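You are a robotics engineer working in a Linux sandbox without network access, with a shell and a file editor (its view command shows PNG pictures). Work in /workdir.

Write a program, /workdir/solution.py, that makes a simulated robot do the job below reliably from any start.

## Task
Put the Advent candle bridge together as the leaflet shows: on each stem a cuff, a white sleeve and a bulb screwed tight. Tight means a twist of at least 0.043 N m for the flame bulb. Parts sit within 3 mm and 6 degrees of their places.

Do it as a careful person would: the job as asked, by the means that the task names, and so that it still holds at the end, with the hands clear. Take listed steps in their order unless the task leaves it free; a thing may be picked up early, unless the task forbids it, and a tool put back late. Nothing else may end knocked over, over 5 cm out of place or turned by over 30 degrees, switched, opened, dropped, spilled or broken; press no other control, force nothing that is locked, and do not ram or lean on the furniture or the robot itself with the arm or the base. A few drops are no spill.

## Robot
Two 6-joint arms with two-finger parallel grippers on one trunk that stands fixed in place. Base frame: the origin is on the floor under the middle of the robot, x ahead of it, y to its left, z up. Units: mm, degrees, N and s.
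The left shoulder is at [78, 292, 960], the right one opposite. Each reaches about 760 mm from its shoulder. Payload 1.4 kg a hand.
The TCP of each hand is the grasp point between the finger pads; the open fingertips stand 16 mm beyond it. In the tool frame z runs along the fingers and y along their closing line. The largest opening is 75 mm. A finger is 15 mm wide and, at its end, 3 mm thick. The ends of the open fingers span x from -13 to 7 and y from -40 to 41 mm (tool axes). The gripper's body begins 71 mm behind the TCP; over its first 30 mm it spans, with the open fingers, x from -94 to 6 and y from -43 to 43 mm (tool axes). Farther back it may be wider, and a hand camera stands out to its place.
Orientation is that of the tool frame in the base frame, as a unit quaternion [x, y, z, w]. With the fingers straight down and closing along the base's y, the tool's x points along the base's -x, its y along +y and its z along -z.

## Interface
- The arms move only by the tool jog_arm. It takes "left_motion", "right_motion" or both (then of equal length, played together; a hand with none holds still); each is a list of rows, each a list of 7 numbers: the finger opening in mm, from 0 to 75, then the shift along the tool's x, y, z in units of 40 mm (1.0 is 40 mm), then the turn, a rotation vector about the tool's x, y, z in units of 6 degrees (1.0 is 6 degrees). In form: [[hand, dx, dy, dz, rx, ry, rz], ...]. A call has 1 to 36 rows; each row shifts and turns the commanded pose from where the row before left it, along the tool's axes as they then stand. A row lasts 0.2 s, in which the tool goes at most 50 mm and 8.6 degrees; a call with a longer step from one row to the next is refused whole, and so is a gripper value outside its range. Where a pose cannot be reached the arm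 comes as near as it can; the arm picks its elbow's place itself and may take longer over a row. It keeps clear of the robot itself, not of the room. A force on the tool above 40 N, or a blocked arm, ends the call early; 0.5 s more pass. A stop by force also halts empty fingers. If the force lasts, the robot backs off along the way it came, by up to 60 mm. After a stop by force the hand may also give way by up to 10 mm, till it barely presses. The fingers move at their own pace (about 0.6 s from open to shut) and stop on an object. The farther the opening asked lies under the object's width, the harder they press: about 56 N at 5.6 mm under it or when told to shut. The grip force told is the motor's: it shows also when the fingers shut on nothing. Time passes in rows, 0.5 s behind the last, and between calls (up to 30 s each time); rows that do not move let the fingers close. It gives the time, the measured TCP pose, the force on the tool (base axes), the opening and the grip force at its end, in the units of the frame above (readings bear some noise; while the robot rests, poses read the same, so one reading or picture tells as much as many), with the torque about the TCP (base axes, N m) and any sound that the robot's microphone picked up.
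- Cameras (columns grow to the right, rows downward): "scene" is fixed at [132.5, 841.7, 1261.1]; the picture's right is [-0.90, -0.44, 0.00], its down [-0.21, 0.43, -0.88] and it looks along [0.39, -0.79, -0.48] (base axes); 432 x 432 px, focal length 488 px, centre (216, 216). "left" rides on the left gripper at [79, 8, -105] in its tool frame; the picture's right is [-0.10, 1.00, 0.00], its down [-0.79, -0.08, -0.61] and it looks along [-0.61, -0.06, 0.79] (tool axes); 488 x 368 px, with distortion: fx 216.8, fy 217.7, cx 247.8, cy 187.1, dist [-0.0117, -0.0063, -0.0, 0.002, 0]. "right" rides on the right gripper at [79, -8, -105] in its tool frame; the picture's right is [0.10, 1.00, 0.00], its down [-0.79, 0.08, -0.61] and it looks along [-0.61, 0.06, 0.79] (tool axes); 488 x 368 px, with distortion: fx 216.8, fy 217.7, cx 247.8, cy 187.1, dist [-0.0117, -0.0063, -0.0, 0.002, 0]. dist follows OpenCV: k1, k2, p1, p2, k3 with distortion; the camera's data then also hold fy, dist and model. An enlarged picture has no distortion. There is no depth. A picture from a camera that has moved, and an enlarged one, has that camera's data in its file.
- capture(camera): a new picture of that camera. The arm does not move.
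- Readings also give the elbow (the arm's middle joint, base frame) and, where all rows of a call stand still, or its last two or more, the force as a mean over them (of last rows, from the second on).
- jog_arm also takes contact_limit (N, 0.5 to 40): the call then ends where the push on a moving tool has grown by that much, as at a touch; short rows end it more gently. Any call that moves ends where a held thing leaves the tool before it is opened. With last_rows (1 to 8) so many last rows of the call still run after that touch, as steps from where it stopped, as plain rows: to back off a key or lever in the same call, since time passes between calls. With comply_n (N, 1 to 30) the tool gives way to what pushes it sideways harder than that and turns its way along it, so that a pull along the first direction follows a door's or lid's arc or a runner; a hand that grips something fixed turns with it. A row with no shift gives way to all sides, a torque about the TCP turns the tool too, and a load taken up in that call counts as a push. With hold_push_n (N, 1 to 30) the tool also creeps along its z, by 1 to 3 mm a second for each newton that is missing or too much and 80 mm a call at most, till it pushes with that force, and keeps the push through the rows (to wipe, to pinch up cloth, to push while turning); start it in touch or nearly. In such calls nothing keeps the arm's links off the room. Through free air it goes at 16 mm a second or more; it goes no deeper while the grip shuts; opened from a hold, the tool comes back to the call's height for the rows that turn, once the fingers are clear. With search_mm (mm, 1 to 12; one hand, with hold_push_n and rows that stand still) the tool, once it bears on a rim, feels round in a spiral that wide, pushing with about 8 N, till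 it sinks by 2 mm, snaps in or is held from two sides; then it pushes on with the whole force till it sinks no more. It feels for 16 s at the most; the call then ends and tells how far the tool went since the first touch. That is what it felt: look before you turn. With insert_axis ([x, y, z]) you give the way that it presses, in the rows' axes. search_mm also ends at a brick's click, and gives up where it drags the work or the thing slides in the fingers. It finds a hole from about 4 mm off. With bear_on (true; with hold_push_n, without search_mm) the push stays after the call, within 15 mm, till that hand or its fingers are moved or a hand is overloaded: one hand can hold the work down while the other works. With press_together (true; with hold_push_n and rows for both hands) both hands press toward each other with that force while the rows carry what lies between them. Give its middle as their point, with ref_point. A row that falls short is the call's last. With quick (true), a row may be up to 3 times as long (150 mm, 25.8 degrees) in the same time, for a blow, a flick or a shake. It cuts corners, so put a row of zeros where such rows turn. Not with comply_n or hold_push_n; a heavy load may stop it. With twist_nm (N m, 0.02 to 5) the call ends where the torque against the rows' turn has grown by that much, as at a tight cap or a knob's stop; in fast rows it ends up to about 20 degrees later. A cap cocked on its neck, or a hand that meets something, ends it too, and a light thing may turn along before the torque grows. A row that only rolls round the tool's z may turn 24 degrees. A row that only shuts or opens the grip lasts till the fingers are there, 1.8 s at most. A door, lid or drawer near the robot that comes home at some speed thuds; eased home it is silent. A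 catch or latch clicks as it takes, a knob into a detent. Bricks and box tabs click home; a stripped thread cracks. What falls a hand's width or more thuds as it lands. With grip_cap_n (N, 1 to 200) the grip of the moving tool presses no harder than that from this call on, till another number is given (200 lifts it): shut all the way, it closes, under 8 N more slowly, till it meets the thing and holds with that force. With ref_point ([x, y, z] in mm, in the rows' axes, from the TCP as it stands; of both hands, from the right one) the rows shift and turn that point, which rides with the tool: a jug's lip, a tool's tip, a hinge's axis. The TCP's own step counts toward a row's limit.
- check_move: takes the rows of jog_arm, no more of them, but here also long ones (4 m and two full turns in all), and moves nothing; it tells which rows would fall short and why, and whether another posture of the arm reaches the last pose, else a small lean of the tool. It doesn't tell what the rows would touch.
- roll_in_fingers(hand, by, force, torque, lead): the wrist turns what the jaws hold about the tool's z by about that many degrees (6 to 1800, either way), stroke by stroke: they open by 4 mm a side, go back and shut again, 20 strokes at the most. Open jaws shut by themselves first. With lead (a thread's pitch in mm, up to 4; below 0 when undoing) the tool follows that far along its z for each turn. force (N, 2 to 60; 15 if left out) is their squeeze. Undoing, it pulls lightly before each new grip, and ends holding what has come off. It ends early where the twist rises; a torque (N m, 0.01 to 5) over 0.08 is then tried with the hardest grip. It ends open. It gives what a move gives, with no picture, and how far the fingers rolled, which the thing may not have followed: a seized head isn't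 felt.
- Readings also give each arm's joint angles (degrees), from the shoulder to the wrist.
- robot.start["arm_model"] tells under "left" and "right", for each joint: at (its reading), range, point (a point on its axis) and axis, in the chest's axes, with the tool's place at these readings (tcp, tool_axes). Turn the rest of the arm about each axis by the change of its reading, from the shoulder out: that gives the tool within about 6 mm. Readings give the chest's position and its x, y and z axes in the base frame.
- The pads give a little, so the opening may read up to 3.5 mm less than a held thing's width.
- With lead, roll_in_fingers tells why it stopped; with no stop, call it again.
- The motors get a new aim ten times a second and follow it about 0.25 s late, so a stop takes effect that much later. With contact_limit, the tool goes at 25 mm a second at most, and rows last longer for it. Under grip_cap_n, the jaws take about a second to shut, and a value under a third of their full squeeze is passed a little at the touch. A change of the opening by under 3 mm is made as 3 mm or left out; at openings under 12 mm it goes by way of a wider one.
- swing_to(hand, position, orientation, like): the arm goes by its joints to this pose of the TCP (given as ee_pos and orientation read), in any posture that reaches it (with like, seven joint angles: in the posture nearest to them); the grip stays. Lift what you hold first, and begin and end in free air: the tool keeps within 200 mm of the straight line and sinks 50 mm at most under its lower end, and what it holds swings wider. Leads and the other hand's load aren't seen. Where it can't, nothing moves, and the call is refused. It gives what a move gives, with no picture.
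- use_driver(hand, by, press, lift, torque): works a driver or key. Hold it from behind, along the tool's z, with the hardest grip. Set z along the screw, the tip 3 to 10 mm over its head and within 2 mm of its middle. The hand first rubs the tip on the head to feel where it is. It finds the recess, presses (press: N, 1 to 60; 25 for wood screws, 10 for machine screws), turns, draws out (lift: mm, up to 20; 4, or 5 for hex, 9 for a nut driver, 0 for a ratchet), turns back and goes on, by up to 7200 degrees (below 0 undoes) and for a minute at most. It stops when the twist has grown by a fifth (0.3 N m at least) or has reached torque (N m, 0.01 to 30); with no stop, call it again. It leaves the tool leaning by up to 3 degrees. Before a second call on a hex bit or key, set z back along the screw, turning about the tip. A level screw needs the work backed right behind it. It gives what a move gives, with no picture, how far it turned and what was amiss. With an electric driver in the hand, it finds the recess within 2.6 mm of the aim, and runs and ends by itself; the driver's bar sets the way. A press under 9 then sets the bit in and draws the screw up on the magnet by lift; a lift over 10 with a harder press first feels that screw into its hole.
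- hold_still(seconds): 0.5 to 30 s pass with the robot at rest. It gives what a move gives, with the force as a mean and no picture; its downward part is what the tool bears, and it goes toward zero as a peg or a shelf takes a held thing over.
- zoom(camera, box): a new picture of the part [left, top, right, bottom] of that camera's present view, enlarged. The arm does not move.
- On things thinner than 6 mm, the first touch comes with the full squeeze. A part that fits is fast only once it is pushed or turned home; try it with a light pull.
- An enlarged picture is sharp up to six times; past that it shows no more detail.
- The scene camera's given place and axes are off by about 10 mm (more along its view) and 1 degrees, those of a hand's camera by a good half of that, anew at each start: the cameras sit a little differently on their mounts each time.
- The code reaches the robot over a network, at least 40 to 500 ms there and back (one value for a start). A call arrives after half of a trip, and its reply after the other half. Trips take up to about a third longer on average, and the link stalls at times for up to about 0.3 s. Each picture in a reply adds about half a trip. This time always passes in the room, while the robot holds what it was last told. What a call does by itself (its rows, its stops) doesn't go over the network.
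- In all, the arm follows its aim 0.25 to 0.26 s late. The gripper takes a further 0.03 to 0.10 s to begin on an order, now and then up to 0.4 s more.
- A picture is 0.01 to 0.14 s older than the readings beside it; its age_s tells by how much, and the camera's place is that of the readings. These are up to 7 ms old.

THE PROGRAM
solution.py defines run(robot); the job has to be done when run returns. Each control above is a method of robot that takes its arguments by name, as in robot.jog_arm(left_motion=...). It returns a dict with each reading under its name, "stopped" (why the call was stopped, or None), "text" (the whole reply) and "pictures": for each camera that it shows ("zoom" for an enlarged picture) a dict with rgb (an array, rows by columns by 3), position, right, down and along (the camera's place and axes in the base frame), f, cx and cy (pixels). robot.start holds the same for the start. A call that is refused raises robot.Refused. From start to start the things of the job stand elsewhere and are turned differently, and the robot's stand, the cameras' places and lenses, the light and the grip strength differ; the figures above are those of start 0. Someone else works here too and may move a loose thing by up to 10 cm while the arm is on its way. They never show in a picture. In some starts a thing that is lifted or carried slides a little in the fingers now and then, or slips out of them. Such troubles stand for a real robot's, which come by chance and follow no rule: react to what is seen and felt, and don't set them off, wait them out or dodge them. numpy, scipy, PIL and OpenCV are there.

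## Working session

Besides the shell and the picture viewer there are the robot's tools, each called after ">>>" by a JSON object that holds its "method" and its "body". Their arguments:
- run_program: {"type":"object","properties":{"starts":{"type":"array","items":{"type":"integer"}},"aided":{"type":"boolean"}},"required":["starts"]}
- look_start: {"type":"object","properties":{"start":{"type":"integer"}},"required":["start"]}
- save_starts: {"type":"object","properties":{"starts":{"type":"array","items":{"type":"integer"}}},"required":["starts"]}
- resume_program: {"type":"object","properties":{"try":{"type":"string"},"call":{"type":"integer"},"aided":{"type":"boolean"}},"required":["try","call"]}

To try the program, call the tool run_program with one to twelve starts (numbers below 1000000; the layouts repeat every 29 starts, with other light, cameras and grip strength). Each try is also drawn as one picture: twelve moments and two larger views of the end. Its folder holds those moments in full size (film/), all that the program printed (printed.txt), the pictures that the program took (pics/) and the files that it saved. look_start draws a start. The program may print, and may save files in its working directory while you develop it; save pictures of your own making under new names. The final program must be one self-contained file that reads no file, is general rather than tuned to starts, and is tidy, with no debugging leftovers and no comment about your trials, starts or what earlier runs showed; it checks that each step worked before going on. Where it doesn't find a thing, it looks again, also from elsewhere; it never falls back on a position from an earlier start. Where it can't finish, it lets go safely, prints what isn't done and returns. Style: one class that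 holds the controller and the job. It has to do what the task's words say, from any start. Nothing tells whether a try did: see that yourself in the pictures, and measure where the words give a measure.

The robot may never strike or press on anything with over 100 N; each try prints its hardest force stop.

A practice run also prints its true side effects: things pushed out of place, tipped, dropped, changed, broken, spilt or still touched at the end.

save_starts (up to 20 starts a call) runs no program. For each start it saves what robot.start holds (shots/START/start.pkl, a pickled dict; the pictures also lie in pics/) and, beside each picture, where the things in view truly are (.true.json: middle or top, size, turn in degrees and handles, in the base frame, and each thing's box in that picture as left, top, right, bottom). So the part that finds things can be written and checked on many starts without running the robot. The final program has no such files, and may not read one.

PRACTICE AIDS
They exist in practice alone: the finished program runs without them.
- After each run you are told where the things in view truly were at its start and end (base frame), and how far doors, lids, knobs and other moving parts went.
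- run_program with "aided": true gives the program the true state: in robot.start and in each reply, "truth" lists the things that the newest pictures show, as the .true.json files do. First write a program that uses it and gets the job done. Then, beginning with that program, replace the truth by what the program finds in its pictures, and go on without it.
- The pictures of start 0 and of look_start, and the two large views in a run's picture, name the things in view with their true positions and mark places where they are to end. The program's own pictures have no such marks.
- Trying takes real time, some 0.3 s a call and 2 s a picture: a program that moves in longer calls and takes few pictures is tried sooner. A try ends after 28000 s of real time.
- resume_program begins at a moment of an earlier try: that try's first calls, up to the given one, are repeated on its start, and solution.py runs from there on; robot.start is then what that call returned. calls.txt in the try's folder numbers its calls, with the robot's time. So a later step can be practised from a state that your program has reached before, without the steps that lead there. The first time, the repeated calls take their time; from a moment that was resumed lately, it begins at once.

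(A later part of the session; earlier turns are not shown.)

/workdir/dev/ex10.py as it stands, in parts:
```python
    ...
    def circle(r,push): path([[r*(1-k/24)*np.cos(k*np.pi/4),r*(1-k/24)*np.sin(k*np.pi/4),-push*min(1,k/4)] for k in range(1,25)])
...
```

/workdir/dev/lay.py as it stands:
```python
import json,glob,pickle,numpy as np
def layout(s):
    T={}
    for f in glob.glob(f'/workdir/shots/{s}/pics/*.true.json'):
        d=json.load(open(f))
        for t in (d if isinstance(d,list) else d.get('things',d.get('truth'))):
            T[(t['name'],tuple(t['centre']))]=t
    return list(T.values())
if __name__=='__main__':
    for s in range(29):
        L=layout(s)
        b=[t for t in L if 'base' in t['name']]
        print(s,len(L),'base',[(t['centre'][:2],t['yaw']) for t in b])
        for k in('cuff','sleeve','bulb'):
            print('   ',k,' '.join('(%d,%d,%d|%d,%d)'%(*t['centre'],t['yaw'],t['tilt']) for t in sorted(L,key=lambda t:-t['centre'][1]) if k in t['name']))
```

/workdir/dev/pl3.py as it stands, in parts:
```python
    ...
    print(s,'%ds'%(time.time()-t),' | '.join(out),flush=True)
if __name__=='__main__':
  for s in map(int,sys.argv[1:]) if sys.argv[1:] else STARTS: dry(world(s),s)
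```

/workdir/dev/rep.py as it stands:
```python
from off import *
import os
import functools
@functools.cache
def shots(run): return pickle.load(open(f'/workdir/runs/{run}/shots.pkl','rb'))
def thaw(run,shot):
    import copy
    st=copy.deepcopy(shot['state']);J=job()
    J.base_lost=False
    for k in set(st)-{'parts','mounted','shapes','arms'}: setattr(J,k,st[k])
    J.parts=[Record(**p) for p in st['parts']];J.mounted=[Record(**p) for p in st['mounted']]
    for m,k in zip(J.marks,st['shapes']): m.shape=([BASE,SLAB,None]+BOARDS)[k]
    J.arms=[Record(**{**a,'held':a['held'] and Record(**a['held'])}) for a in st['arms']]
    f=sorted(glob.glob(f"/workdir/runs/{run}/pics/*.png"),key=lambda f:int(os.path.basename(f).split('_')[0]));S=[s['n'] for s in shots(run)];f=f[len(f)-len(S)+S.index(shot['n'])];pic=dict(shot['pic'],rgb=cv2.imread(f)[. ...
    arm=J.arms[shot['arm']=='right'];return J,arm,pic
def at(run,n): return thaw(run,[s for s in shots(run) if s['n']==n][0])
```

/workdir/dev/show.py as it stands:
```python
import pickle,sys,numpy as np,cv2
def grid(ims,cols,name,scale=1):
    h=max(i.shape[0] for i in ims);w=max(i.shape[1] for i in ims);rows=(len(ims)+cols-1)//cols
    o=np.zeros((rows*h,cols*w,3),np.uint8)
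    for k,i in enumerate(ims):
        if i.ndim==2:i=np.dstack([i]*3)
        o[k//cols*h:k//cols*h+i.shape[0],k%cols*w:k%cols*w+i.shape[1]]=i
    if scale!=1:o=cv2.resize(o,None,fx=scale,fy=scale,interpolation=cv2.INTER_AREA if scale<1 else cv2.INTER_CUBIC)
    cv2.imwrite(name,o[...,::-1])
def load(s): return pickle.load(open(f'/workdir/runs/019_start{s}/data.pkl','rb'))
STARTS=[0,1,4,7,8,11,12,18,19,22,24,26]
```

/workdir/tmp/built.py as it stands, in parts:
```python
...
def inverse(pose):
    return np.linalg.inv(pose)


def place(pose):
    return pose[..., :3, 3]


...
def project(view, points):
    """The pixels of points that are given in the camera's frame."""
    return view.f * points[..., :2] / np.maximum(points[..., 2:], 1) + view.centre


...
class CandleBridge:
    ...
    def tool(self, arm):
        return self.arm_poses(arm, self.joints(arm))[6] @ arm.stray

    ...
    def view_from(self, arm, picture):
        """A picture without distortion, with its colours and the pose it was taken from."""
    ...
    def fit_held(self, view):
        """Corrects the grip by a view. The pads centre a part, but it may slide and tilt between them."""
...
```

```bash
cd /workdir && for s in 0 1 2 3 5 6 7 9 10 13 18 26; do echo "== $s"; grep -B1 'is not on its stem' runs/025_start$s/log.txt | grep SEEN | cut -c1-100; done; ls runs/025_start0
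```

```text
== 0
127   SEEN green 0 h -78.0 merit 0.00 true [ -0.6   0.2 -78. ] t0
736   SEEN bulb 3 h 16.4 merit 1.13 true [ 22.8 -58.1  -3. ] t0
== 1
137   SEEN green 4 h -78.0 merit 0.00 true [  0.5   1.1 -78. ] t0
154   SEEN green 4 h -77.9 merit 1.02 true [  0.5   1.1 -78. ] t0
168   SEEN green 4 h -77.8 merit 1.13 true [  0.5   1.1 -78. ] t0
247   SEEN gold 1 h -78.0 merit 0.00 true [ -0.8  -0.1 -78. ] t0
287   SEEN gold 3 h -78.0 merit 0.00 true [ -0.2   1.1 -78. ] t0
== 2
249   SEEN gold 3 h -52.6 merit 0.51 true [ -0.1  -0.2 -78. ] t0
257   SEEN gold 3 h -65.6 merit 0.66 true [ -0.1  -0.2 -78. ] t0
456   SEEN bulb 0 h 16.6 merit 0.55 true [  80.4   31.3 -108. ] t96
== 3
== 5
== 6
350   SEEN white 3 h -7.9 merit 0.99 true [  0.5  -0.3 -36. ] t0
== 7
665   SEEN bulb 1 h 22.5 merit 1.04 true [-18.9 -58.7  -3. ] t0
885   SEEN bulb 2 h 15.7 merit 0.21 true [18. 59. -3.] t0
== 9
401   SEEN bulb 0 h 15.9 merit 0.49 true [ 175.4  -13.5 -107. ] t92
== 10
336   SEEN white 3 h -10.0 merit 1.04 true [ -0.1   0.7 -36. ] t180
407   SEEN bulb 0 h 22.4 merit 0.80 true [  71.3 -247.4 -100. ] t96
== 13
191   SEEN green 2 h -77.8 merit 0.94 true [  0.   1. -78.] t0
== 18
714   SEEN bulb 3 h 21.6 merit 0.61 true [ 4.7 62.2 -3. ] t0
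846   SEEN bulb 2 h 22.2 merit 1.20 true [ 0.  0. 23.] t0
== 26
224   SEEN gold 3 h -78.0 merit 0.00 true [ -0.2   0.6 -78. ] t0
calls.txt
film
film.png
log.txt
pics
printed.txt
shots.pkl
solution.py
```

```bash
cd /workdir && grep -h 'held thing left' runs/025_start1/log.txt | head -1; awk '$1>=655 && $1<=765' runs/025_start1/log.txt | cut -c1-220; sed -n 700,722p runs/025_start1/calls.txt | cut -c1-200
```

```text
719 !! Trying again: stopped in row 24 (left hand): the held thing left the tool; the commanded pose is now the measured one
658     held 0.78 [-7.4  0.2  7.8] lean 84.6 side 0.0 taken [-8.3 -0.2  7.4] 83.9 o 16.0
658     look 1 0.91 175 stray [-0.2 -0.4  0.3] base [ 440.6   49.8 -100.7]
660     held 0.78 [-7.6  0.1  8. ] lean 84.4 side 0.1 taken [-8.3 -0.2  7.4] 83.9 o 16.0
660     look 1 0.96 259 stray [-0.3 -0.4  0.4] base [ 440.3   50.  -100.7]
661     held 0.84 [-7.4  0.1  7.5] lean 84.4 side 0.1 taken [-8.3 -0.2  7.4] 83.9 o 16.0
664     held 0.74 [-7.4 -0.1  8.1] lean 83.3 side 0.5 taken [-8.3 -0.2  7.4] 83.9 o 16.0
664     look 1 0.88 345 stray [-0.9  0.3  0.1] base [ 439.9   49.9 -101.1]
665     held 0.88 [-7.5  0.2  8.1] lean 82.9 side 0.4 taken [-8.3 -0.2  7.4] 83.9 o 16.0
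665   INSERT bulb lean 82 True tool [-0.3 -0.5 -4.8] miss [ 0.5 -0.3 -1.3] across 1.4 along -0.2 true [ 0.2 -0.1 23. ] t0 Fz 2.3
669     look 1 0.92 164 stray [ 0.2  0.4 -0.1] base [ 439.9   49.8 -101.1]
669   SEEN bulb 1 h 22.5 merit 1.90 true [ 0.2 -0.1 23. ] t0
669 SCREW 1
669     stroke left 10 30 -120 4.4
669     stroke right 45 90 -10 7.3
675     look 1 0.86 551 stray [-0.6  0.4  0.4] base [ 440.    49.7 -100.9]
675   SEEN bulb 1 h 22.3 merit 1.62 true [ 0.2 -0.1 23. ] t0
719   TWISTS None False
719 !! Trying again: stopped in row 24 (left hand): the held thing left the tool; the commanded pose is now the measured one
719 RECOVER
721   missing [0, 0, 0, 0] False
721 SCREW 1
721     stroke left 10 30 -120 4.4
721     stroke right 45 90 -10 7.3
724     look 1 0.82 552 stray [ 1.  -0.5  0.9] base [ 440.5   50.  -100.8]
724   SEEN bulb 1 h 18.5 merit 1.52 true [ 0.2 -0.1 17. ] t0
728     unsettled [-2.1  0.4 -0.1]
730   TWISTS None False
730 !! Trying again: stopped in row 23 (left hand): the held thing left the tool; the commanded pose is now the measured one
730 RECOVER
732   missing [0, 0, 0, 0] False
732 SCREW 1
732     stroke left 10 30 -120 4.5
732     stroke right 45 90 -10 7.3
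735     look 1 0.85 553 stray [ 0.7 -0.7  0.7] base [ 440.8   49.9 -100.8]
735   SEEN bulb 1 h 17.1 merit 1.57 true [ 0.2 -0.1 17. ] t0
738   TWISTS None False
738 !! Trying again: stopped in row 23 (left hand): the held thing left the tool; the commanded pose is now the measured one
738 RECOVER
740   missing [0, 0, 0, 0] False
740 SCREW 1
740     stroke left 10 30 -120 4.5
740     stroke right 45 90 -10 7.3
743     look 1 0.84 559 stray [ 0.7 -0.8  0.6] base [ 441.    50.  -100.7]
743   SEEN bulb 1 h 18.5 merit 1.62 true [ 0.2 -0.1 17. ] t0
747     unsettled [-0.3 -0.1 -1.9]
749   TWISTS None False
749 !! Trying again: stopped in row 24 (left hand): the held thing left the tool; the commanded pose is now the measured one
749 RECOVER
751   missing [0, 0, 0, 0] False
751 SCREW 1
751     stroke left 10 30 -120 4.5
751     stroke right 45 90 -10 7.3
754     look 1 0.86 551 stray [ 0.4 -0.6  0.1] base [ 441.2   50.  -100.6]
754   SEEN bulb 1 h 17.2 merit 1.61 true [ 0.2 -0.1 17. ] t0
758     unsettled [-2.2  0.7 -0.5]
760   TWISTS None False
760 !! Trying again: stopped in row 24 (left hand): the held thing left the tool; the commanded pose is now the measured one
760 RECOVER
762   missing [0, 0, 0, 0] False
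762 SCREW 1
762     stroke left 10 30 -120 4.5
762     stroke right 45 90 -10 7.3
765     look 1 0.86 553 stray [ 0.8 -0.8  0.6] base [ 441.3   50.1 -100.6]
765   SEEN bulb 1 h 16.9 merit 1.61 true [ 0.2 -0.1 17. ] t0
700 1712.1 s jog_arm
701 1717.5 s jog_arm
702 1718.5 s swing_to
703 1720.9 s jog_arm
704 1726.6 s jog_arm
705 1727.9 s jog_arm
706 1733.2 s jog_arm
707 1734.2 s swing_to
708 1736.9 s jog_arm
709 1742.6 s jog_arm
710 1743.9 s jog_arm
711 1749.2 s jog_arm
712 1750.3 s swing_to
713 1752.5 s jog_arm
714 1758.2 s jog_arm
715 1759.4 s jog_arm
716 1764.8 s jog_arm
717 1765.9 s swing_to
718 1768.2 s jog_arm
719 1774.0 s jog_arm
720 1775.2 s jog_arm
721 1776.9 s jog_arm
722 1783.1 s jog_arm
```

```bash
cd /workdir && for s in 0 1 2 3 5 6 7 9 10 13 18 26; do echo "== $s"; grep -h -E 'TWISTS' runs/025_start$s/log.txt | grep -v None | cut -c1-190; done
```

```text
== 0
509   TWISTS [0.02, 0.03, 0.03, 0.04, 0.04, 0.04, 0.01, 0.15, 0.19] True
589   TWISTS [0.02, 0.03, 0.04, 0.06, 0.0, 0.02, 0.01, 0.14, 0.18] True
685   TWISTS [0.01, 0.05, 0.03, 0.04, 0.01, 0.02, 0.06, 0.05, 0.07, 0.07, 0.08, 0.1] True
840   TWISTS [0.04, 0.07, 0.03, 0.02, 0.04, 0.03, 0.05, 0.1, 0.07, 0.22] True
944   TWISTS [0.01, 0.04, 0.02, 0.0, 0.03, 0.03, 0.03, 0.0, 0.08, 0.24, 0.25] True
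== 1
533   TWISTS [0.03, 0.02, -0.01, 0.07, 0.04, 0.01, 0.05, 0.13, 0.08] True
618   TWISTS [0.03, 0.01, 0.08, 0.04, 0.03, 0.01, 0.04, 0.16, 0.17] True
1009   TWISTS [0.03, 0.07, 0.05, 0.04, 0.05, 0.03, 0.04, 0.02, 0.24, 0.14] True
1133   TWISTS [0.05, 0.06, 0.02, 0.03, 0.01, 0.0, 0.02, 0.06, 0.19, 0.15] True
== 2
555   TWISTS [-0.02, 0.04, 0.06, 0.0, 0.04, 0.0, 0.05, 0.15, 0.14] True
635   TWISTS [-0.01, 0.03, 0.04, 0.03, 0.01, -0.01, 0.0, 0.09, 0.09] True
736   TWISTS [0.03, 0.05, 0.01, 0.06, 0.06, 0.02, -0.01, 0.09, 0.04, 0.14, 0.08, 0.08] True
823   TWISTS [0.06, 0.0, 0.03, 0.06, 0.04, -0.01, 0.0, 0.16, 0.14] True
== 3
449   TWISTS [0.0, 0.01, 0.02, -0.02, 0.03, 0.01, 0.06, 0.17, 0.11] True
530   TWISTS [0.07, 0.04, 0.03, 0.05, 0.02, 0.03, 0.06, 0.11, 0.14] True
686   TWISTS [0.13, 0.14, 0.14, 0.13, 0.17, 0.11, 0.17, 0.14, 0.13, 0.13, 0.13, 0.16] True
776   TWISTS [-0.01, 0.05, 0.04, 0.03, 0.08, 0.05, 0.07, 0.08, 0.22, 0.21] True
913   TWISTS [0.09, 0.02, 0.04, -0.04, 0.04, 0.06, 0.04, 0.08, 0.09, 0.11, 0.03, 0.1, 0.17] True
== 5
462   TWISTS [0.07, 0.0, 0.06, 0.0, 0.06, 0.04, 0.05, 0.17, 0.09] True
548   TWISTS [0.06, -0.04, 0.03, 0.04, -0.03, 0.07, 0.03, 0.16, 0.16, 0.1] True
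639   TWISTS [0.05, 0.02, 0.05, 0.08, -0.03, 0.01, 0.03, 0.04, 0.19, 0.23] True
729   TWISTS [0.04, 0.06, 0.03, -0.05, 0.05, 0.03, 0.02, -0.01, 0.1, 0.11] True
861   TWISTS [0.02, 0.05, 0.02, 0.1, 0.01, 0.04, 0.05, 0.09, 0.08, 0.11, 0.17] True
== 6
481   TWISTS [0.06, 0.03, 0.07, 0.05, 0.06, 0.09, 0.03, 0.22, 0.24] True
637   TWISTS [0.14, 0.15, 0.11, 0.15, 0.21, 0.17, 0.18, 0.15, 0.17, 0.17, 0.18, 0.07, 0.15] False
711   TWISTS [0.12, 0.15, 0.17, 0.1, 0.09, 0.12, 0.14, 0.14, 0.11, 0.16, 0.13, 0.04, 0.13] False
752   TWISTS [0.12, 0.15, 0.17, 0.1, 0.09, 0.12, 0.14, 0.14, 0.11, 0.16, 0.13, 0.04, 0.13] False
775   TWISTS [0.12, 0.15, 0.17, 0.1, 0.09, 0.12, 0.14, 0.14, 0.11, 0.16, 0.13, 0.04, 0.13] False
843   TWISTS [0.2, 0.15, 0.16, 0.16, 0.17, 0.19, 0.17, 0.17, 0.2, 0.21, 0.21, 0.14] True
997   TWISTS [0.23, 0.24, 0.26, 0.24, 0.31, 0.28, 0.23, 0.25, 0.21, 0.23, 0.2, 0.21, 0.3] True
1122   TWISTS [0.07, 0.01, 0.04, 0.06, 0.03, 0.01, 0.07, 0.03, 0.13, 0.15, 0.25] True
1249   TWISTS [0.04, 0.04, 0.02, 0.03, 0.08, 0.02, 0.04, 0.05, 0.04, 0.12, 0.15] True
== 7
551   TWISTS [0.04, 0.05, 0.07, 0.03, 0.03, 0.0, 0.0, 0.18, 0.16] True
627   TWISTS [0.03, 0.05, 0.05, 0.07, 0.06, 0.03, 0.03, 0.14, 0.17] True
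746   TWISTS [0.03, 0.01, -0.03, 0.01, 0.03, 0.04, 0.07, 0.09, 0.07] True
833   TWISTS [0.02, -0.01, 0.04, 0.05, 0.03, 0.06, 0.03, 0.11, 0.13] True
== 9
493   TWISTS [0.07, 0.03, -0.03, 0.02, 0.02, 0.06, 0.05, 0.1, 0.14] True
576   TWISTS [0.01, 0.03, 0.01, 0.0, -0.01, 0.03, 0.03, 0.14, 0.2] True
655   TWISTS [-0.01, -0.03, 0.03, 0.04, 0.04, -0.02, 0.01, 0.17, 0.19] True
859   TWISTS [0.19, 0.18, 0.18, 0.16, 0.18, 0.18, 0.18, 0.19, 0.18, 0.16, 0.18, 0.16] True
955   TWISTS [0.02, 0.05, 0.05, 0.02, 0.01, 0.06, 0.02, 0.06, 0.06, 0.22, 0.2] True
== 10
534   TWISTS [0.0, 0.06, 0.06, 0.03, 0.04, 0.04, 0.05, 0.15, 0.16] True
616   TWISTS [0.04, 0.01, 0.03, 0.02, 0.04, 0.04, 0.03, 0.19, 0.2] True
699   TWISTS [0.06, 0.05, 0.03, 0.05, 0.03, 0.09, 0.03, 0.03, 0.15, 0.23] True
920   TWISTS [0.1, 0.12, 0.11, 0.15, 0.13, 0.11, 0.1, 0.14, 0.13, 0.12, 0.08, 0.14] True
== 13
502   TWISTS [0.05, 0.07, 0.01, 0.02, 0.07, 0.07, 0.03, 0.17, 0.16] True
581   TWISTS [0.04, 0.06, 0.05, 0.06, 0.05, 0.03, 0.07, 0.15, 0.12] True
680   TWISTS [0.01, 0.01, 0.03, 0.02, 0.03, 0.02, 0.03, 0.0, 0.1, 0.17] True
761   TWISTS [0.09, 0.04, 0.04, 0.0, 0.03, 0.04, 0.04, 0.11, 0.18] True
853   TWISTS [0.02, 0.03, 0.08, 0.07, 0.07, 0.0, 0.04, 0.04, 0.03, 0.16, 0.19] True
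== 18
464   TWISTS [0.05, 0.02, 0.01, 0.01, 0.03, 0.01, 0.02, 0.1, 0.06] True
593   TWISTS [0.04, 0.04, 0.02, 0.0, 0.03, 0.03, 0.06, 0.13, 0.06] True
672   TWISTS [0.05, 0.04, 0.03, 0.05, 0.03, 0.04, 0.03, 0.14, 0.11] True
799   TWISTS [0.06, 0.01, 0.0, 0.01, 0.03, 0.04, 0.01, 0.11, 0.09] True
910   TWISTS [0.03, 0.02, 0.0, 0.02, 0.02, 0.07, 0.03, 0.12, 0.13] True
== 26
473   TWISTS [0.01, 0.03, 0.04, 0.05, 0.05, 0.03, 0.04, 0.12, 0.18] True
557   TWISTS [0.05, 0.01, 0.05, 0.04, 0.03, 0.05, 0.01, 0.14, 0.17] True
933   TWISTS [0.02, 0.06, 0.05, 0.03, 0.07, 0.03, 0.07, 0.03, 0.14, 0.13] True
1032   TWISTS [0.03, 0.05, 0.0, 0.04, 0.03, 0.02, 0.04, 0.05, 0.12, 0.11, 0.1] True
```

```bash
cd /workdir && awk '$1>=495 && $1<=845' runs/025_start6/log.txt | grep -v -E 'stroke right|^[0-9]+ +held' | cut -c1-170 | head -75
```

```text
498     look 1 0.93 69 stray [-1.   0.9  0.6] base [474.3  40.3 -84.5]
500     look 1 0.72 161 stray [-0.2 -0.2 -0.4] base [474.4  40.4 -84.8]
504     look 1 0.91 203 stray [-0.   0.3 -0.1] base [474.5  39.9 -84.8]
505   INSERT bulb lean 85 True tool [ 0.1 -0.5 -4.9] miss [-2.5  0.7 -2.4] across 1.0 along -3.4 true [ 0.   0.3 23. ] t0 Fz 1.6
509     look 1 0.9 73 stray [-0.1 -0.6 -0.6] base [475.   40.3 -84.7]
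509   SEEN bulb 4 h 22.8 merit 2.22 true [ 0.   0.3 23. ] t0
509 SCREW 4
509     stroke left 50 10 -70 8.2
515     look 1 0.9 398 stray [ 0.2  0.  -1.3] base [475.4  40.5 -84.7]
515   SEEN bulb 4 h 22.9 merit 2.12 true [ 0.   0.3 23. ] t0
561   TWISTS None False
561 !! Trying again: stopped in row 19 (right hand): the held thing left the tool; the commanded pose is now the measured one
561 RECOVER
563   missing [0, 0, 0, 0] False
563 SCREW 4
563     stroke left 50 10 -70 8.2
566     look 1 0.85 405 stray [-0.7 -1.2 -0.8] base [474.7  40.2 -85.2]
566   SEEN bulb 4 h 19.5 merit 2.20 true [ 0.2  0.5 17. ] t0
570     unsettled [-1.1 -1.5 -0.5]
637     look 1 0.9 409 stray [-1.4  0.5 -1.7] base [473.3  39.3 -85.8]
637   SEEN bulb 4 h 19.6 merit 2.24 true [ 0.2 -0.5 17. ] t0
637   TWISTS [0.14, 0.15, 0.11, 0.15, 0.21, 0.17, 0.18, 0.15, 0.17, 0.17, 0.18, 0.07, 0.15] False
637 !! Trying again: the bulb is not screwed home
637 RECOVER
639   missing [0, 0, 0, 0] False
639 SCREW 4
639     stroke left 35 -10 -90 8.2
642     look 1 0.9 406 stray [ 0.4  0.  -1. ] base [473.1  39.8 -85.7]
642   SEEN bulb 4 h 19.9 merit 2.23 true [ 0.2 -0.5 17. ] t0
711     look 1 0.89 409 stray [-1.1  0.4 -1.6] base [472.   39.  -86.3]
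711   SEEN bulb 4 h 19.6 merit 2.19 true [ 1.4 -0.3 17. ] t0
711   TWISTS [0.12, 0.15, 0.17, 0.1, 0.09, 0.12, 0.14, 0.14, 0.11, 0.16, 0.13, 0.04, 0.13] False
711 !! Trying again: the bulb is not screwed home
711 RECOVER
713   missing [0, 0, 0, 0] False
713 SCREW 4
713     stroke left 35 -10 -90 8.0
716     look 1 0.89 391 stray [ 0.9  0.4 -1.3] base [472.2  39.7 -86.2]
716   SEEN bulb 4 h 20.1 merit 2.13 true [ 1.4 -0.3 17. ] t0
720     unsettled [-0.2 -1.8  0.1]
752   TWISTS [0.12, 0.15, 0.17, 0.1, 0.09, 0.12, 0.14, 0.14, 0.11, 0.16, 0.13, 0.04, 0.13] False
752 !! Trying again: stopped in row 12 (right hand): the held thing left the tool; the commanded pose is now the measured one
752 RECOVER
754   missing [0, 0, 0, 0] False
754 SCREW 4
754     stroke left 35 -10 -90 7.9
757     look 1 0.85 410 stray [ 0.3 -0.  -0.4] base [465.7  39.3 -88.8]
757   SEEN bulb 4 h 20.2 merit 2.01 true [-0.3 -0.1 17. ] t0
775   TWISTS [0.12, 0.15, 0.17, 0.1, 0.09, 0.12, 0.14, 0.14, 0.11, 0.16, 0.13, 0.04, 0.13] False
775 !! Trying again: stopped in row 13 (right hand): the held thing left the tool; the commanded pose is now the measured one
775 RECOVER
777   missing [0, 0, 0, 0] False
777 SCREW 4
777     stroke left 35 -10 -90 7.4
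780     look 1 0.82 437 stray [-0.1 -0.5 -1.3] base [460.9  39.6 -90.5]
780   SEEN bulb 4 h 18.1 merit 1.91 true [ 1.  0. 17.] t0
843     look 1 0.87 450 stray [-0.5 -0.  -1. ] base [460.9  39.2 -90.6]
843   SEEN bulb 4 h 18.1 merit 2.03 true [ 1.  0. 17.] t0
843   TWISTS [0.2, 0.15, 0.16, 0.16, 0.17, 0.19, 0.17, 0.17, 0.2, 0.21, 0.21, 0.14] True
843   choose 1 2.1 left bulb [451.9 411.1 756.3] slope 94 head -174 az 5 lean 40 open 28 
```

```bash
cd /workdir && for s in 0 1 2 3 5 6 7 9 10 13 18 26; do echo "== $s"; grep -E 'INSERT bulb|not on its|not go' runs/025_start$s/log.txt | sed 's/INSERT bulb//; s/Trying again//' | cut -c1-135; done
```

```text
== 0
127 !! : the green cuff is not on its stem
453    lean 67 True tool [ 0.8 -0.7 -5.7] miss [ 0.5 -0.2 -1.3] across 1.4 along 0.1 true [ 0.4 -0.8 23. ] t0 Fz 2.7
531    lean 73 True tool [-0.4  0.6 -5.3] miss [-1.1  1.  -1.7] across 1.4 along -1.8 true [ 1.6  0.5 23. ] t0 Fz 2.4
612    lean -56 True tool [ 0.4  0.3 -2.1] miss [-0.7  0.1  1.6] across 0.2 along -1.7 true [ 0.2  0.1 23. ] t0 Fz -0.6
715    lean -54 False tool [ 0.2 -1.9 -3.9] miss [-0.8 -2.1 -0.2] across 2.2 along -0.4 true [ 0.8  3.9 30. ] t16 Fz 0.2
724    lean -52 False tool [ 0.3  0.1 -3.6] miss [-2.2 -1.6  0.1] across 2.6 along -1.0 true [-2.2  2.9 31. ] t16 Fz 0.8
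732    lean -54 True tool [ 1.5  1.2 -6.2] miss [ 2.1  1.2 -2.7] across 1.5 along 3.3 true [ 2.8  5.9 29. ] t15 Fz -0.3
736 !! : the bulb is not on its stem
777    lean -85 True tool [-1.5  0.8 -2.3] miss [-0.5 -0.5 -0.3] across 0.7 along -0.3 true [-0.2 -0.1 23. ] t0 Fz -0.6
879    lean 85 True tool [ 0.7  0.2 -4.8] miss [-2.3 -0.  -2.7] across 1.3 along -3.3 true [ 0.  0. 23.] t0 Fz 1.9
== 1
137 !! : the green cuff is not on its stem
154 !! : the green cuff is not on its stem
168 !! : the green cuff is not on its stem
247 !! : the gold cuff is not on its stem
287 !! : the gold cuff is not on its stem
478    lean 76 True tool [-1.2  0.5 -6. ] miss [ 0.   0.9 -1.2] across 1.0 along -1.1 true [-0.4  0.5 23. ] t0 Fz 3.2
562    lean -55 True tool [-1.  -0.1 -3.1] miss [-1.2  0.1  0.7] across 1.1 along -0.9 true [ 0.5  0.1 23. ] t0 Fz 1.9
665    lean 82 True tool [-0.3 -0.5 -4.8] miss [ 0.5 -0.3 -1.3] across 1.4 along -0.2 true [ 0.2 -0.1 23. ] t0 Fz 2.3
950    lean 62 True tool [-0.6 -0.4 -4.4] miss [-1.6 -0.1 -1.2] across 0.9 along -1.8 true [-0.2 -0.1 23. ] t0 Fz 4.1
1069    lean 63 True tool [-1.3 -0.7 -4.8] miss [-2.1 -0.6 -1.2] across 0.8 along -2.4 true [ 1.  0. 23.] t0 Fz 4.8
== 2
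249 !! : the gold cuff is not on its stem
257 !! : the gold cuff is not on its stem
439    lean 69 False tool [ 1.6 -0.9 -5.4] miss [ 1.6 -0.8 -2.4] across 2.8 along 0.9 true [ 1.5 -0.9 23. ] t0 Fz -1.7
452    lean 60 True tool [ 3.4  2.5 -0.7] miss [9.5 1.  2.2] across 0.6 along 9.8 true [ 9.4  1.3 26. ] t1 Fz 2.6
456 !! : the bulb is not on its stem
486    lean 77 False tool [ 1.6 -0.1 -5.6] miss [ 2.   0.1 -1.7] across 2.3 along 1.3 true [ 0.4  0.3 23. ] t0 Fz 1.1
496    lean 74 True tool [-4.1  0.4 -5.1] miss [-1.7 -0.4 -1.6] across 1.1 along -2.1 true [-0.6 -0.5 23. ] t0 Fz 2.9
579    lean -53 True tool [-0.9 -0.5 -3.4] miss [-0.1  0.   0.3] across 0.1 along -0.3 true [-1.3  0.5 23. ] t0 Fz 2.2
662    lean 72 True tool [-0.4 -0.6 -5.8] miss [ 0.3 -0.8 -1.3] across 1.5 along 0.4 true [-0.8  0.7 23. ] t0 Fz 1.7
765    lean 93 True tool [ 0.5 -0.8 -5. ] miss [-0.   0.1 -1.3] across 1.0 along -0.8 true [ 0.9 -0.2 23. ] t0 Fz 3.4
855    lean -42 False tool [-0.4  1.9 -3.1] miss [-1.1  3.   1.2] across 3.0 along -1.5 true [-4.  4. 33.] t10 Fz -1.1
864    lean -40 False tool [ 1.3  1.4 -2.2] miss [ 0.5  1.8 -2.4] across 2.0 along 2.3 true [-4.  4. 32.] t10 Fz -0.5
876    lean -40 False tool [ 0.3  0.2 -7.8] miss [ 2.2 -0.5 -4.2] across 1.9 along 4.4 true [ 0.  1. 32.] t14 Fz -1.7
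889    lean -39 False tool [-0.8  3.7 -5. ] miss [-0.2  3.6 -0.9] across 3.6 along 0.6 true [-5.  6. 34.] t13 Fz 0.0
899    lean -40 False tool [ 1.5  0.3 -9.3] miss [-3.4  2.3 -5.8] across 5.0 along 5.1 true [-8.  5. 31.] t11 Fz -0.8
910    lean -39 False tool [ 0.9  1.5 -4.3] miss [ 6.4  0.1 -0.5] across 6.3 along 1.3 true [ 2.  2. 35.] t12 Fz 0.4
910 !! : the bulb does not go onto its stem
== 3
395    lean 61 True tool [ 0.5  0.3 -4.5] miss [ 0.2  1.2 -0.3] across 0.3 along -1.3 true [ 0.4  0.5 23. ] t6 Fz 1.4
473    lean 76 True tool [-1.3 -0.7 -5. ] miss [-0.2  0.2 -1.4] across 1.2 along -0.8 true [-1.4 -0.5 23. ] t0 Fz 2.4
557    lean -56 True tool [-0.4 -2.2 -6.3] miss [-0.9 -0.5  1.4] across 0.5 along -1.7 true [ 0.2 -0.7 23. ] t0 Fz 0.6
712    lean 50 True tool [-1.5  2.1 -4.7] miss [-0.6  0.9 -1.1] across 1.2 along -0.9 true [-0.2  0.2 23. ] t0 Fz 2.6
834    lean 88 True tool [-0.3 -0.3 -4.9] miss [-0.3 -0.  -1.9] across 1.4 along -1.3 true [ 0.  0. 23.] t0 Fz 2.9
== 5
406    lean 73 True tool [-1.4  0.  -5.1] miss [-0.1 -0.8 -1.4] across 1.6 along 0.3 true [-0.3 -0.8 23. ] t0 Fz 5.1
485    lean 93 True tool [ 2.1 -0.4 -4.7] miss [ 0.9  0.3 -0.8] across 1.2 along 0.3 true [-0.5  1.  23. ] t0 Fz 2.0
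576    lean 62 True tool [ 1.  -1.4 -6.1] miss [-1.6 -0.3 -1.5] across 1.3 along -1.8 true [ 0.8 -1.  23. ] t0 Fz 1.4
668    lean 64 True tool [-0.4 -0.5 -5.7] miss [-1.5  0.1 -1.8] across 1.6 along -1.8 true [ 0.2  0.  23. ] t0 Fz 1.9
796    lean 73 True tool [-1.   0.  -6.1] miss [-1.1  0.  -2.1] across 1.6 along -1.7 true [ 0.  0. 23.] t0 Fz 2.8
== 6
350 !! : the sleeve is not on its stem
415    lean 80 False tool [-1.5  2.3 -2.2] miss [4.3 4.6 3.8] across 2.7 along 6.8 true [-0.   3.7 26. ] t5 Fz 2.8
424    lean 77 True tool [-0.5 -1.6 -4.9] miss [ 1.5  0.  -1. ] across 1.6 along 0.9 true [-0.  -0.3 23. ] t0 Fz 2.7
505    lean 85 True tool [ 0.1 -0.5 -4.9] miss [-2.5  0.7 -2.4] across 1.0 along -3.4 true [ 0.   0.3 23. ] t0 Fz 1.6
866    lean -56 True tool [-0.9  0.2 -3.3] miss [-0.4  0.3  0.5] across 0.5 along -0.5 true [ 0.  0. 23.] t0 Fz 2.7
1046    lean -51 False tool [ 0.3 -1.3 -3.3] miss [-0.1 -0.6  5.4] across 2.1 along -5.0 true [ 0. -1. 27.] t2 Fz -2.0
1056    lean -51 True tool [ 0.5 -1.6 -2.8] miss [-0.4  0.3  0.9] across 0.2 along -1.0 true [-1.1 -0.  23. ] t0 Fz 2.7
1180    lean 66 True tool [-0.3 -1.  -5. ] miss [-1.7 -0.7 -0.9] across 0.5 along -2.0 true [ 0.  0. 23.] t0 Fz 2.1
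== 7
282 !! : the sleeve does not go onto its stem
493    lean 76 True tool [-1.7  1.  -8.1] miss [-0.2  0.6 -1.6] across 1.2 along -1.1 true [ 0.3 -0.1 23. ] t0 Fz 2.4
572    lean 68 True tool [-0.7 -0.4 -5.6] miss [-0.3 -0.4 -1.1] across 1.1 along -0.6 true [-0.3 -0.9 23. ] t0 Fz -0.3
654    lean -43 False tool [ 2.4 -2.8  0.2] miss [ 1.2 -3.2  3.3] across 4.0 along -2.6 true [-0.9  1.3 26. ] t10 Fz 3.9
661    lean -43 True tool [ 0.2  0.3 -0.3] miss [-1.4  1.2  3.1] across 1.2 along -3.4 true [-3.9  6.3 26. ] t8 Fz 3.5
665 !! : the bulb is not on its stem
693    lean -46 True tool [ 0.1 -0.2 -5.4] miss [-0.3 -0.2  0.6] across 0.4 along -0.5 true [ 0.2 -0.  23. ] t0 Fz 2.2
773    lean -74 True tool [-0.7 -1.  -5.1] miss [-0.4 -0.1 -0.1] across 0.4 along -0.1 true [-0.1 -0.3 23. ] t0 Fz 1.9
881    lean 87 True tool [-1.2 -0.2 -2.9] miss [-2.3  0.5 -0.5] across 1.0 along -2.2 true [ 1.  0. 26.] t6 Fz 3.2
885 !! : the bulb is not on its stem
== 9
397    lean 67 True tool [ 1.4  2.7 -1.5] miss [5.4 5.5 2.1] across 1.6 along 7.9 true [ 4.4  4.5 26. ] t2 Fz 2.9
401 !! : the bulb is not on its stem
436    lean 66 True tool [ 1.   0.6 -5.1] miss [ 0.9  0.1 -1.2] across 1.3 along 0.6 true [ 0.4  0.5 23. ] t0 Fz 1.2
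517    lean 70 True tool [-1.   2.1 -5. ] miss [-0.6  0.9 -1.2] across 1.1 along -1.2 true [ 0.6 -0.8 23. ] t0 Fz 1.1
601    lean -33 True tool [ 0.6  0.7 -3.6] miss [1.3 1.  0.1] across 1.6 along -0.1 true [ 1.2  0.4 23. ] t5 Fz 0.7
686    lean -53 True tool [-0.3  1.3 -5.7] miss [-0.2 -0.  -0.8] across 0.4 along 0.7 true [-0.2 -0.  23. ] t1 Fz -0.7
888    lean 88 True tool [-0.6  0.5 -4.7] miss [-0.   0.1 -1. ] across 0.8 along -0.6 true [ 0.  0. 23.] t0 Fz 2.0
== 10
336 !! : the sleeve is not on its stem
403    lean 84 True tool [ 1.5 -0.6 -2.5] miss [-0.5  0.   1.1] across 1.2 along 0.2 true [ 1.3 -2.4 26. ] t4 Fz 2.8
407 !! : the bulb is not on its stem
480    lean -45 True tool [-0.2 -1.   1.6] miss [ 0.1 -1.3  5.2] across 0.4 along -5.3 true [ 0.3 -0.4 23. ] t0 Fz 4.8
562    lean 87 True tool [ 0.3 -1.2 -4.9] miss [-0.1 -1.  -1.2] across 1.5 along 0.1 true [-0.3  0.4 23. ] t0 Fz 2.5
641    lean -83 True tool [ 0.2 -0.5 -2.8] miss [-0.5  0.3  0.6] across 0.0 along -0.8 true [ 0.1  0.3 23. ] t0 Fz 0.6
748    lean 72 True tool [ 0.2 -0.1 -5.4] miss [-0.8 -0.  -1.7] across 1.4 along -1.2 true [-0.1  0.4 23. ] t0 Fz 0.1
== 13
191 !! : the green cuff is not on its stem
444    lean 84 True tool [ 1.4 -0.8 -5.4] miss [-1.  -0.7 -2.2] across 1.5 along -2.0 true [ 0.3  0.1 23. ] t0 Fz 0.9
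523    lean 73 True tool [-0.   1.1 -5.2] miss [-0.3  0.8 -1.7] across 1.5 along -1.1 true [-0.2 -0.  23. ] t0 Fz 2.2
605    lean 86 False tool [-0.2  0.1 -6.1] miss [-0.3 -0.1 -2.3] across 1.8 along -1.5 true [ 0.2  0.  23. ] t0 Fz 1.5
616    lean 84 True tool [-0.9  0.3 -6.4] miss [-0.3 -0.  -1.8] across 1.4 along -1.2 true [ 0.2  0.  23. ] t0 Fz -0.3
702    lean -53 True tool [-0.8  0.8 -4.9] miss [-1.4  0.2 -1.2] across 1.7 along 0.8 true [ 0.8 -0.1 23. ] t0 Fz 1.1
785    lean -78 True tool [ 0.1 -1.9 -5. ] miss [-1.4 -0.7  1.7] across 0.2 along -2.3 true [ 0.  1. 23.] t6 Fz 1.1
== 18
408    lean 79 True tool [-0.2 -0.4 -5.4] miss [0.4 1.3 1. ] across 0.5 along 1.6 true [ 0.3 -0.1 23. ] t0 Fz 2.1
497    lean -41 True tool [ 0.5  0.3 -7.9] miss [ 0.   0.4 -4. ] across 0.8 along 3.9 true [ 2.5  9.2 25. ] t43 Fz 1.5
504 !! : the bulb is not on its stem
539    lean -52 True tool [-0.4 -0.8 -2.2] miss [0.  0.1 0.3] across 0.0 along -0.3 true [ 0.5  0.2 23. ] t0 Fz 3.4
616    lean -57 True tool [ 0.6 -0.3 -1.4] miss [-0.6 -0.4  2.3] across 0.3 along -2.4 true [ 0.3 -0.2 23. ] t0 Fz 2.6
700    lean 78 False tool [ 0.4  2.4 -1.1] miss [1.5 3.2 2.3] across 2.7 along 3.2 true [ 1.7  3.2 26. ] t6 Fz 3.2
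710    lean 76 True tool [-0.1  1.6 -1. ] miss [3.  3.  1.7] across 1.6 along 4.3 true [ 4.7  4.2 26. ] t6 Fz 2.1
714 !! : the bulb is not on its stem
745    lean -49 True tool [ 2.3  1.  -0. ] miss [ 0.2 -0.3  3.8] across 1.0 along -3.7 true [ 0.7  0.2 25. ] t1 Fz 2.5
842    lean 74 True tool [-1.1  0.7 -5.1] miss [-2.7  1.  -1.5] across 0.8 along -3.2 true [ 0.  0. 23.] t0 Fz 3.9
846 !! : the bulb is not on its stem
== 26
224 !! : the gold cuff is not on its stem
416    lean 56 True tool [ 0.3  1.6 -5.8] miss [ 0.   1.5 -0.9] across 0.9 along -1.5 true [ 1.4  0.7 23. ] t0 Fz 1.8
497    lean 93 True tool [-1.8 -0.9 -5.2] miss [-0.4 -0.1 -1.4] across 0.9 along -1.1 true [-1.5  0.1 23. ] t0 Fz 3.3
602    lean -56 True tool [-0.3  1.2 -1.9] miss [-0.8 -0.1  1.6] across 0.5 along -1.7 true [ 0.2 -0.9 23. ] t0 Fz 3.1
874    lean 55 True tool [ 0.6 -0.3 -4.7] miss [ 0.1 -0.  -0.5] across 0.5 along 0.1 true [ 0.8 -0.7 23. ] t0 Fz 2.7
968    lean -50 True tool [-0.2  0.4 -1.4] miss [-0.5  0.7  1.9] across 0.4 along -2.1 true [ 0.  0. 23.] t0 Fz 3.4
```

```bash
cd /workdir && cat dev/off.py | head -30; awk '$1>=686 && $1<=740' runs/025_start0/log.txt | cut -c1-170; echo; awk '$1>=823 && $1<=865' runs/025_start2/log.txt | cut -c1-170
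```

```text
import sys,glob,pickle,time,types
sys.path.insert(0,'/workdir/dev')
from show import *
from lay import layout
src=''.join(open(f).read() for f in sorted(glob.glob('/workdir/src/*.py')))
open('/workdir/tmp/built.py','w').write(src);sys.path.insert(0,'/workdir/tmp')
from built import *
np.set_printoptions(precision=2,suppress=True,linewidth=200,legacy="1.25")
cv2.setNumThreads(1)
def job():
    return CandleBridge(types.SimpleNamespace(start={'left_opening':75,'right_opening':75}))
def mkview(J,d):
    arm=J.arms[d['h']=='right'];J.joints=lambda a:np.degrees(d['q']);J.reply={d['h']+'_opening':d['opening']};v=J.view_from(arm,d['pic']);del J.joints;return v
def draw(view,edges,scale=1,crop=None):
    a=cv2.resize((255*(view.rgb/255.)**.8).astype(np.uint8),None,fx=scale,fy=scale,interpolation=cv2.INTER_CUBIC)
    for e in edges:
        for u,s in zip(e.pixels,e.rim): cv2.circle(a,tuple(np.round((u+.5)*scale-.5).astype(int).tolist()),0 if scale<3 else 1,(0,255,255) if s else(255,0,255),-1)
    return a
def boot(s,say=False):
    J=job();D=load(s);V=[mkview(J,d) for d in D if d['tag']=='view'];t=time.time()
    for d in D:
        if d['tag']=='fingers' and d['opening']>70: v=mkview(J,d);J.locate(v,[],True);print('f',round(share_found(v.edges),2),end=' ')
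    order=sorted(V,key=lambda v:-v.colours['red'].sum())
    for v in order:
        if J.find_base(v): break
    for v in order:
        if v.colours['red'].sum()>3000: J.locate(v)
    for v in V:
        if not v.located: J.settle_view(v,np.zeros(6))
    J.find_boards([v for v in V if v.located])
688     look 1 0.79 92 stray [-1.  -1.2  1. ] base [412.2  21.7 -69.2]
689   choose 3 11.1 left bulb [568.5 236.1 748.2] slope 96 head 178 az -56 lean 45 open 60 
692     look 1 0.86 281 stray [-0.2  0.7 -0.8] base [411.7  22.  -69.2]
693   choose 3 8.1 left bulb [568.6 240.5 748.9] slope 94 head 176 az -58 lean 45 open 60 
700     held 0.56 [10.6  0.2  1.6] lean -53.6 side 0.1 taken [9.7 0.1 1.2] -49.0 o 15.3
700     look 1 0.83 309 stray [-0.6 -0.3  0.1] base [411.6  22.5 -69.3]
700 MOUNT bulb 3 left az -150.0 lean -53 cost 1.3
704     held 0.61 [ 9.5 -0.4  0.6] lean -50.2 side -0.8 taken [9.7 0.1 1.2] -49.0 o 15.3
704     look 1 0.77 606 stray [ 0.4 -0.4  1.3] base [412.4  22.2 -69.4]
707     held 0.65 [10.7  0.2  1.9] lean -50.4 side -0.6 taken [9.7 0.1 1.2] -49.0 o 15.3
707     look 1 0.79 663 stray [-0.6  0.1  1.5] base [412.8  21.9 -69.4]
708     held 0.53 [11.   0.1  1.5] lean -52.0 side -0.2 taken [9.7 0.1 1.2] -49.0 o 15.3
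714     held 0.56 [ 9.5 -0.3  0.8] lean -50.3 side 0.2 taken [9.7 0.1 1.2] -49.0 o 15.3
714     look 1 0.8 673 stray [0.2 0.5 1.6] base [413.   21.6 -69.4]
715     held 0.51 [10.8  0.3  1. ] lean -54.1 side 0.7 taken [9.7 0.1 1.2] -49.0 o 15.3
715   INSERT bulb lean -54 False tool [ 0.2 -1.9 -3.9] miss [-0.8 -2.1 -0.2] across 2.2 along -0.4 true [ 0.8  3.9 30. ] t16 Fz 0.2
717     held 0.49 [8.5 0.1 0.1] lean -51.2 side -1.0 taken [9.7 0.1 1.2] -49.0 o 15.3
717     look 1 0.79 663 stray [-0.8  0.4  2.5] base [413.   21.6 -69.4]
718     held 0.48 [10.8  0.3  2.1] lean -52.1 side -0.1 taken [9.7 0.1 1.2] -49.0 o 15.3
723     held 0.72 [10.5  0.3  1.6] lean -52.4 side 0.1 taken [9.7 0.1 1.2] -49.0 o 15.3
723     look 1 0.77 687 stray [0.4 0.3 1.7] base [413.1  21.6 -69.4]
724     held 0.49 [10.7  0.5  1.6] lean -52.3 side -0.6 taken [9.7 0.1 1.2] -49.0 o 15.3
724   INSERT bulb lean -52 False tool [ 0.3  0.1 -3.6] miss [-2.2 -1.6  0.1] across 2.6 along -1.0 true [-2.2  2.9 31. ] t16 Fz 0.8
727     held 0.53 [10.8  0.1  2. ] lean -49.2 side 0.6 taken [9.7 0.1 1.2] -49.0 o 15.3
727     look 1 0.77 671 stray [-1.7  1.2  0.1] base [413.1  21.6 -69.4]
728     held 0.64 [10.9 -0.4  3.8] lean -51.5 side -1.0 taken [10.9 -0.4  3.8] -51.5 o 15.3
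731     held 0.69 [10.  -0.   2.8] lean -54.7 side -0.7 taken [10.9 -0.4  3.8] -51.5 o 15.3
731     look 1 0.79 677 stray [0.5 0.7 1.5] base [413.   21.7 -69.4]
732     held 0.52 [10.  -0.   2.8] lean -54.7 side -0.7 taken [10.9 -0.4  3.8] -51.5 o 15.3
732   INSERT bulb lean -54 True tool [ 1.5  1.2 -6.2] miss [ 2.1  1.2 -2.7] across 1.5 along 3.3 true [ 2.8  5.9 29. ] t15 Fz -0.3
736     look 1 0.79 594 stray [-0.6  0.4  0.6] base [413.1  22.  -69.4]
736   SEEN bulb 3 h 16.4 merit 1.13 true [ 22.8 -58.1  -3. ] t0
736 !! Trying again: the bulb is not on its stem
736 RECOVER

823     look 1 0.87 463 stray [ 0.2  0.7 -0.9] base [463.6  96.8  63.4]
823   SEEN bulb 3 h 18.0 merit 2.09 true [ 0.9 -0.2 17. ] t0
823   TWISTS [0.06, 0.0, 0.03, 0.06, 0.04, -0.01, 0.0, 0.16, 0.14] True
823   choose 2 inf
823 !! Trying again: no bulb is within reach
823 RECOVER
828     look 1 0.92 434 stray [-0.9  0.3  0.3] base [463.2  96.6  63.6]
828   SEEN bulb 2 h 16.1 merit 0.63 true [-28. -55.  -3.] t0
828   missing [0, 0, 0, 0] False
828   choose 2 10.6 right bulb [501.8  11.1 748.3] slope 94 head -160 az 74 lean 45 open 60 
834     look 1 0.78 302 stray [ 0.7 -0.7  0.7] base [463.2  96.6  63.7]
835   choose 2 11.3 right bulb [499.7   8.7 748.3] slope 95 head -160 az 74 lean 45 open 60 
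841     held 0.59 [10.5  0.4  2.8] lean -49.9 side -0.2 taken [ 8.8 -0.3  1.8] -50.7 o 16.1
841     look 1 0.82 263 stray [0.4 0.5 0.9] base [463.3  96.5  63.7]
841 MOUNT bulb 2 right az 162.0 lean -49 cost 1.6
845     held 0.54 [9.7 0.2 2.1] lean -50.9 side 1.0 taken [ 8.8 -0.3  1.8] -50.7 o 16.1
845     look 1 0.85 580 stray [ 0.  -0.1  1. ] base [463.3  97.   63.6]
847     held 0.53 [14.   0.   5.1] lean -42.3 side -1.2 taken [14.   0.   5.1] -42.3 o 16.1
847     look 1 0.86 627 stray [-0.  -0.2  0.9] base [463.4  97.   63.5]
848     held 0.52 [13.7 -0.2  5.8] lean -41.7 side -1.8 taken [14.   0.   5.1] -42.3 o 16.1
854     held 0.46 [13.9 -0.3  5.1] lean -42.6 side 0.2 taken [14.   0.   5.1] -42.3 o 16.1
854     look 1 0.79 728 stray [-2.3 -0.9 -0. ] base [463.8  96.7  63.4]
855     held 0.5 [13.9 -0.3  5.1] lean -42.6 side 0.2 taken [14.   0.   5.1] -42.3 o 16.1
855   INSERT bulb lean -42 False tool [-0.4  1.9 -3.1] miss [-1.1  3.   1.2] across 3.0 along -1.5 true [-4.  4. 33.] t10 Fz -1.1
858     held 0.47 [13.7 -0.4  5. ] lean -43.0 side -0.5 taken [14.   0.   5.1] -42.3 o 16.1
858     look 1 0.81 723 stray [-1.  -1.  -0.9] base [463.7  96.7  63.5]
859     held 0.4 [13.7 -0.4  5. ] lean -43.0 side -0.5 taken [14.   0.   5.1] -42.3 o 16.1
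863     held 0.56 [12.1 -0.2  8.6] lean -40.6 side -0.2 taken [12.1 -0.2  8.6] -40.6 o 16.1
863     look 1 0.8 722 stray [-1.8 -0.9 -0.1] base [463.9  96.7  63.4]
864     held 0.4 [12.1 -0.2  8.6] lean -40.6 side -0.2 taken [12.1 -0.2  8.6] -40.6 o 16.1
864   INSERT bulb lean -40 False tool [ 1.3  1.4 -2.2] miss [ 0.5  1.8 -2.4] across 2.0 along 2.3 true [-4.  4. 32.] t10 Fz -0.5
```

```bash
cd /workdir && cat > dev/ov.py <<'E'
from rep import *
def held_crop(run,n,size=330,edges=True):
    J,arm,pic=at(run,n);v=J.view_from(arm,pic);h=arm.held
    zoomed='dist' not in pic
    if h:
        J.fit_held(v);E=h.edges;c=project(v,place(inverse(v.camera)@v.tool@h.grip))
    else: E=[];c=project(v,place(inverse(v.camera)@v.tool))
    half=int(45*v.f/140);s=size/(2*half)
    M=np.array([[s,0,size/2-s*c[0]],[0,s,size/2-s*c[1]]])
    a=cv2.warpAffine((255*(v.rgb/255.)**.8).astype(np.uint8),M,(size,size),flags=cv2.INTER_CUBIC)
    if edges:
        for e in E:
            for u in e.pixels: cv2.circle(a,tuple((M@[*u,1]).round().astype(int).tolist()),1,(0,255,255),-1)
    cv2.putText(a,f'{run[4:]} {n}',(3,14),0,.5,(255,0,0),1)
    return a
if __name__=='__main__':
    A=sys.argv[1:];ims=[]
    for t in A:
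        run,ns=t.split(':')
        for n in ns.split(','): ims.append(held_crop(run,int(n)))
    grid(ims,4,'/workdir/tmp/o.png')
E
cd dev && export OMP_NUM_THREADS=1 && python ov.py 025_start0:700,708,715,732 025_start2:841,848,855,864 025_start7:654,661 025_start18:497 025_start2:579
```

```text
(no output)
```

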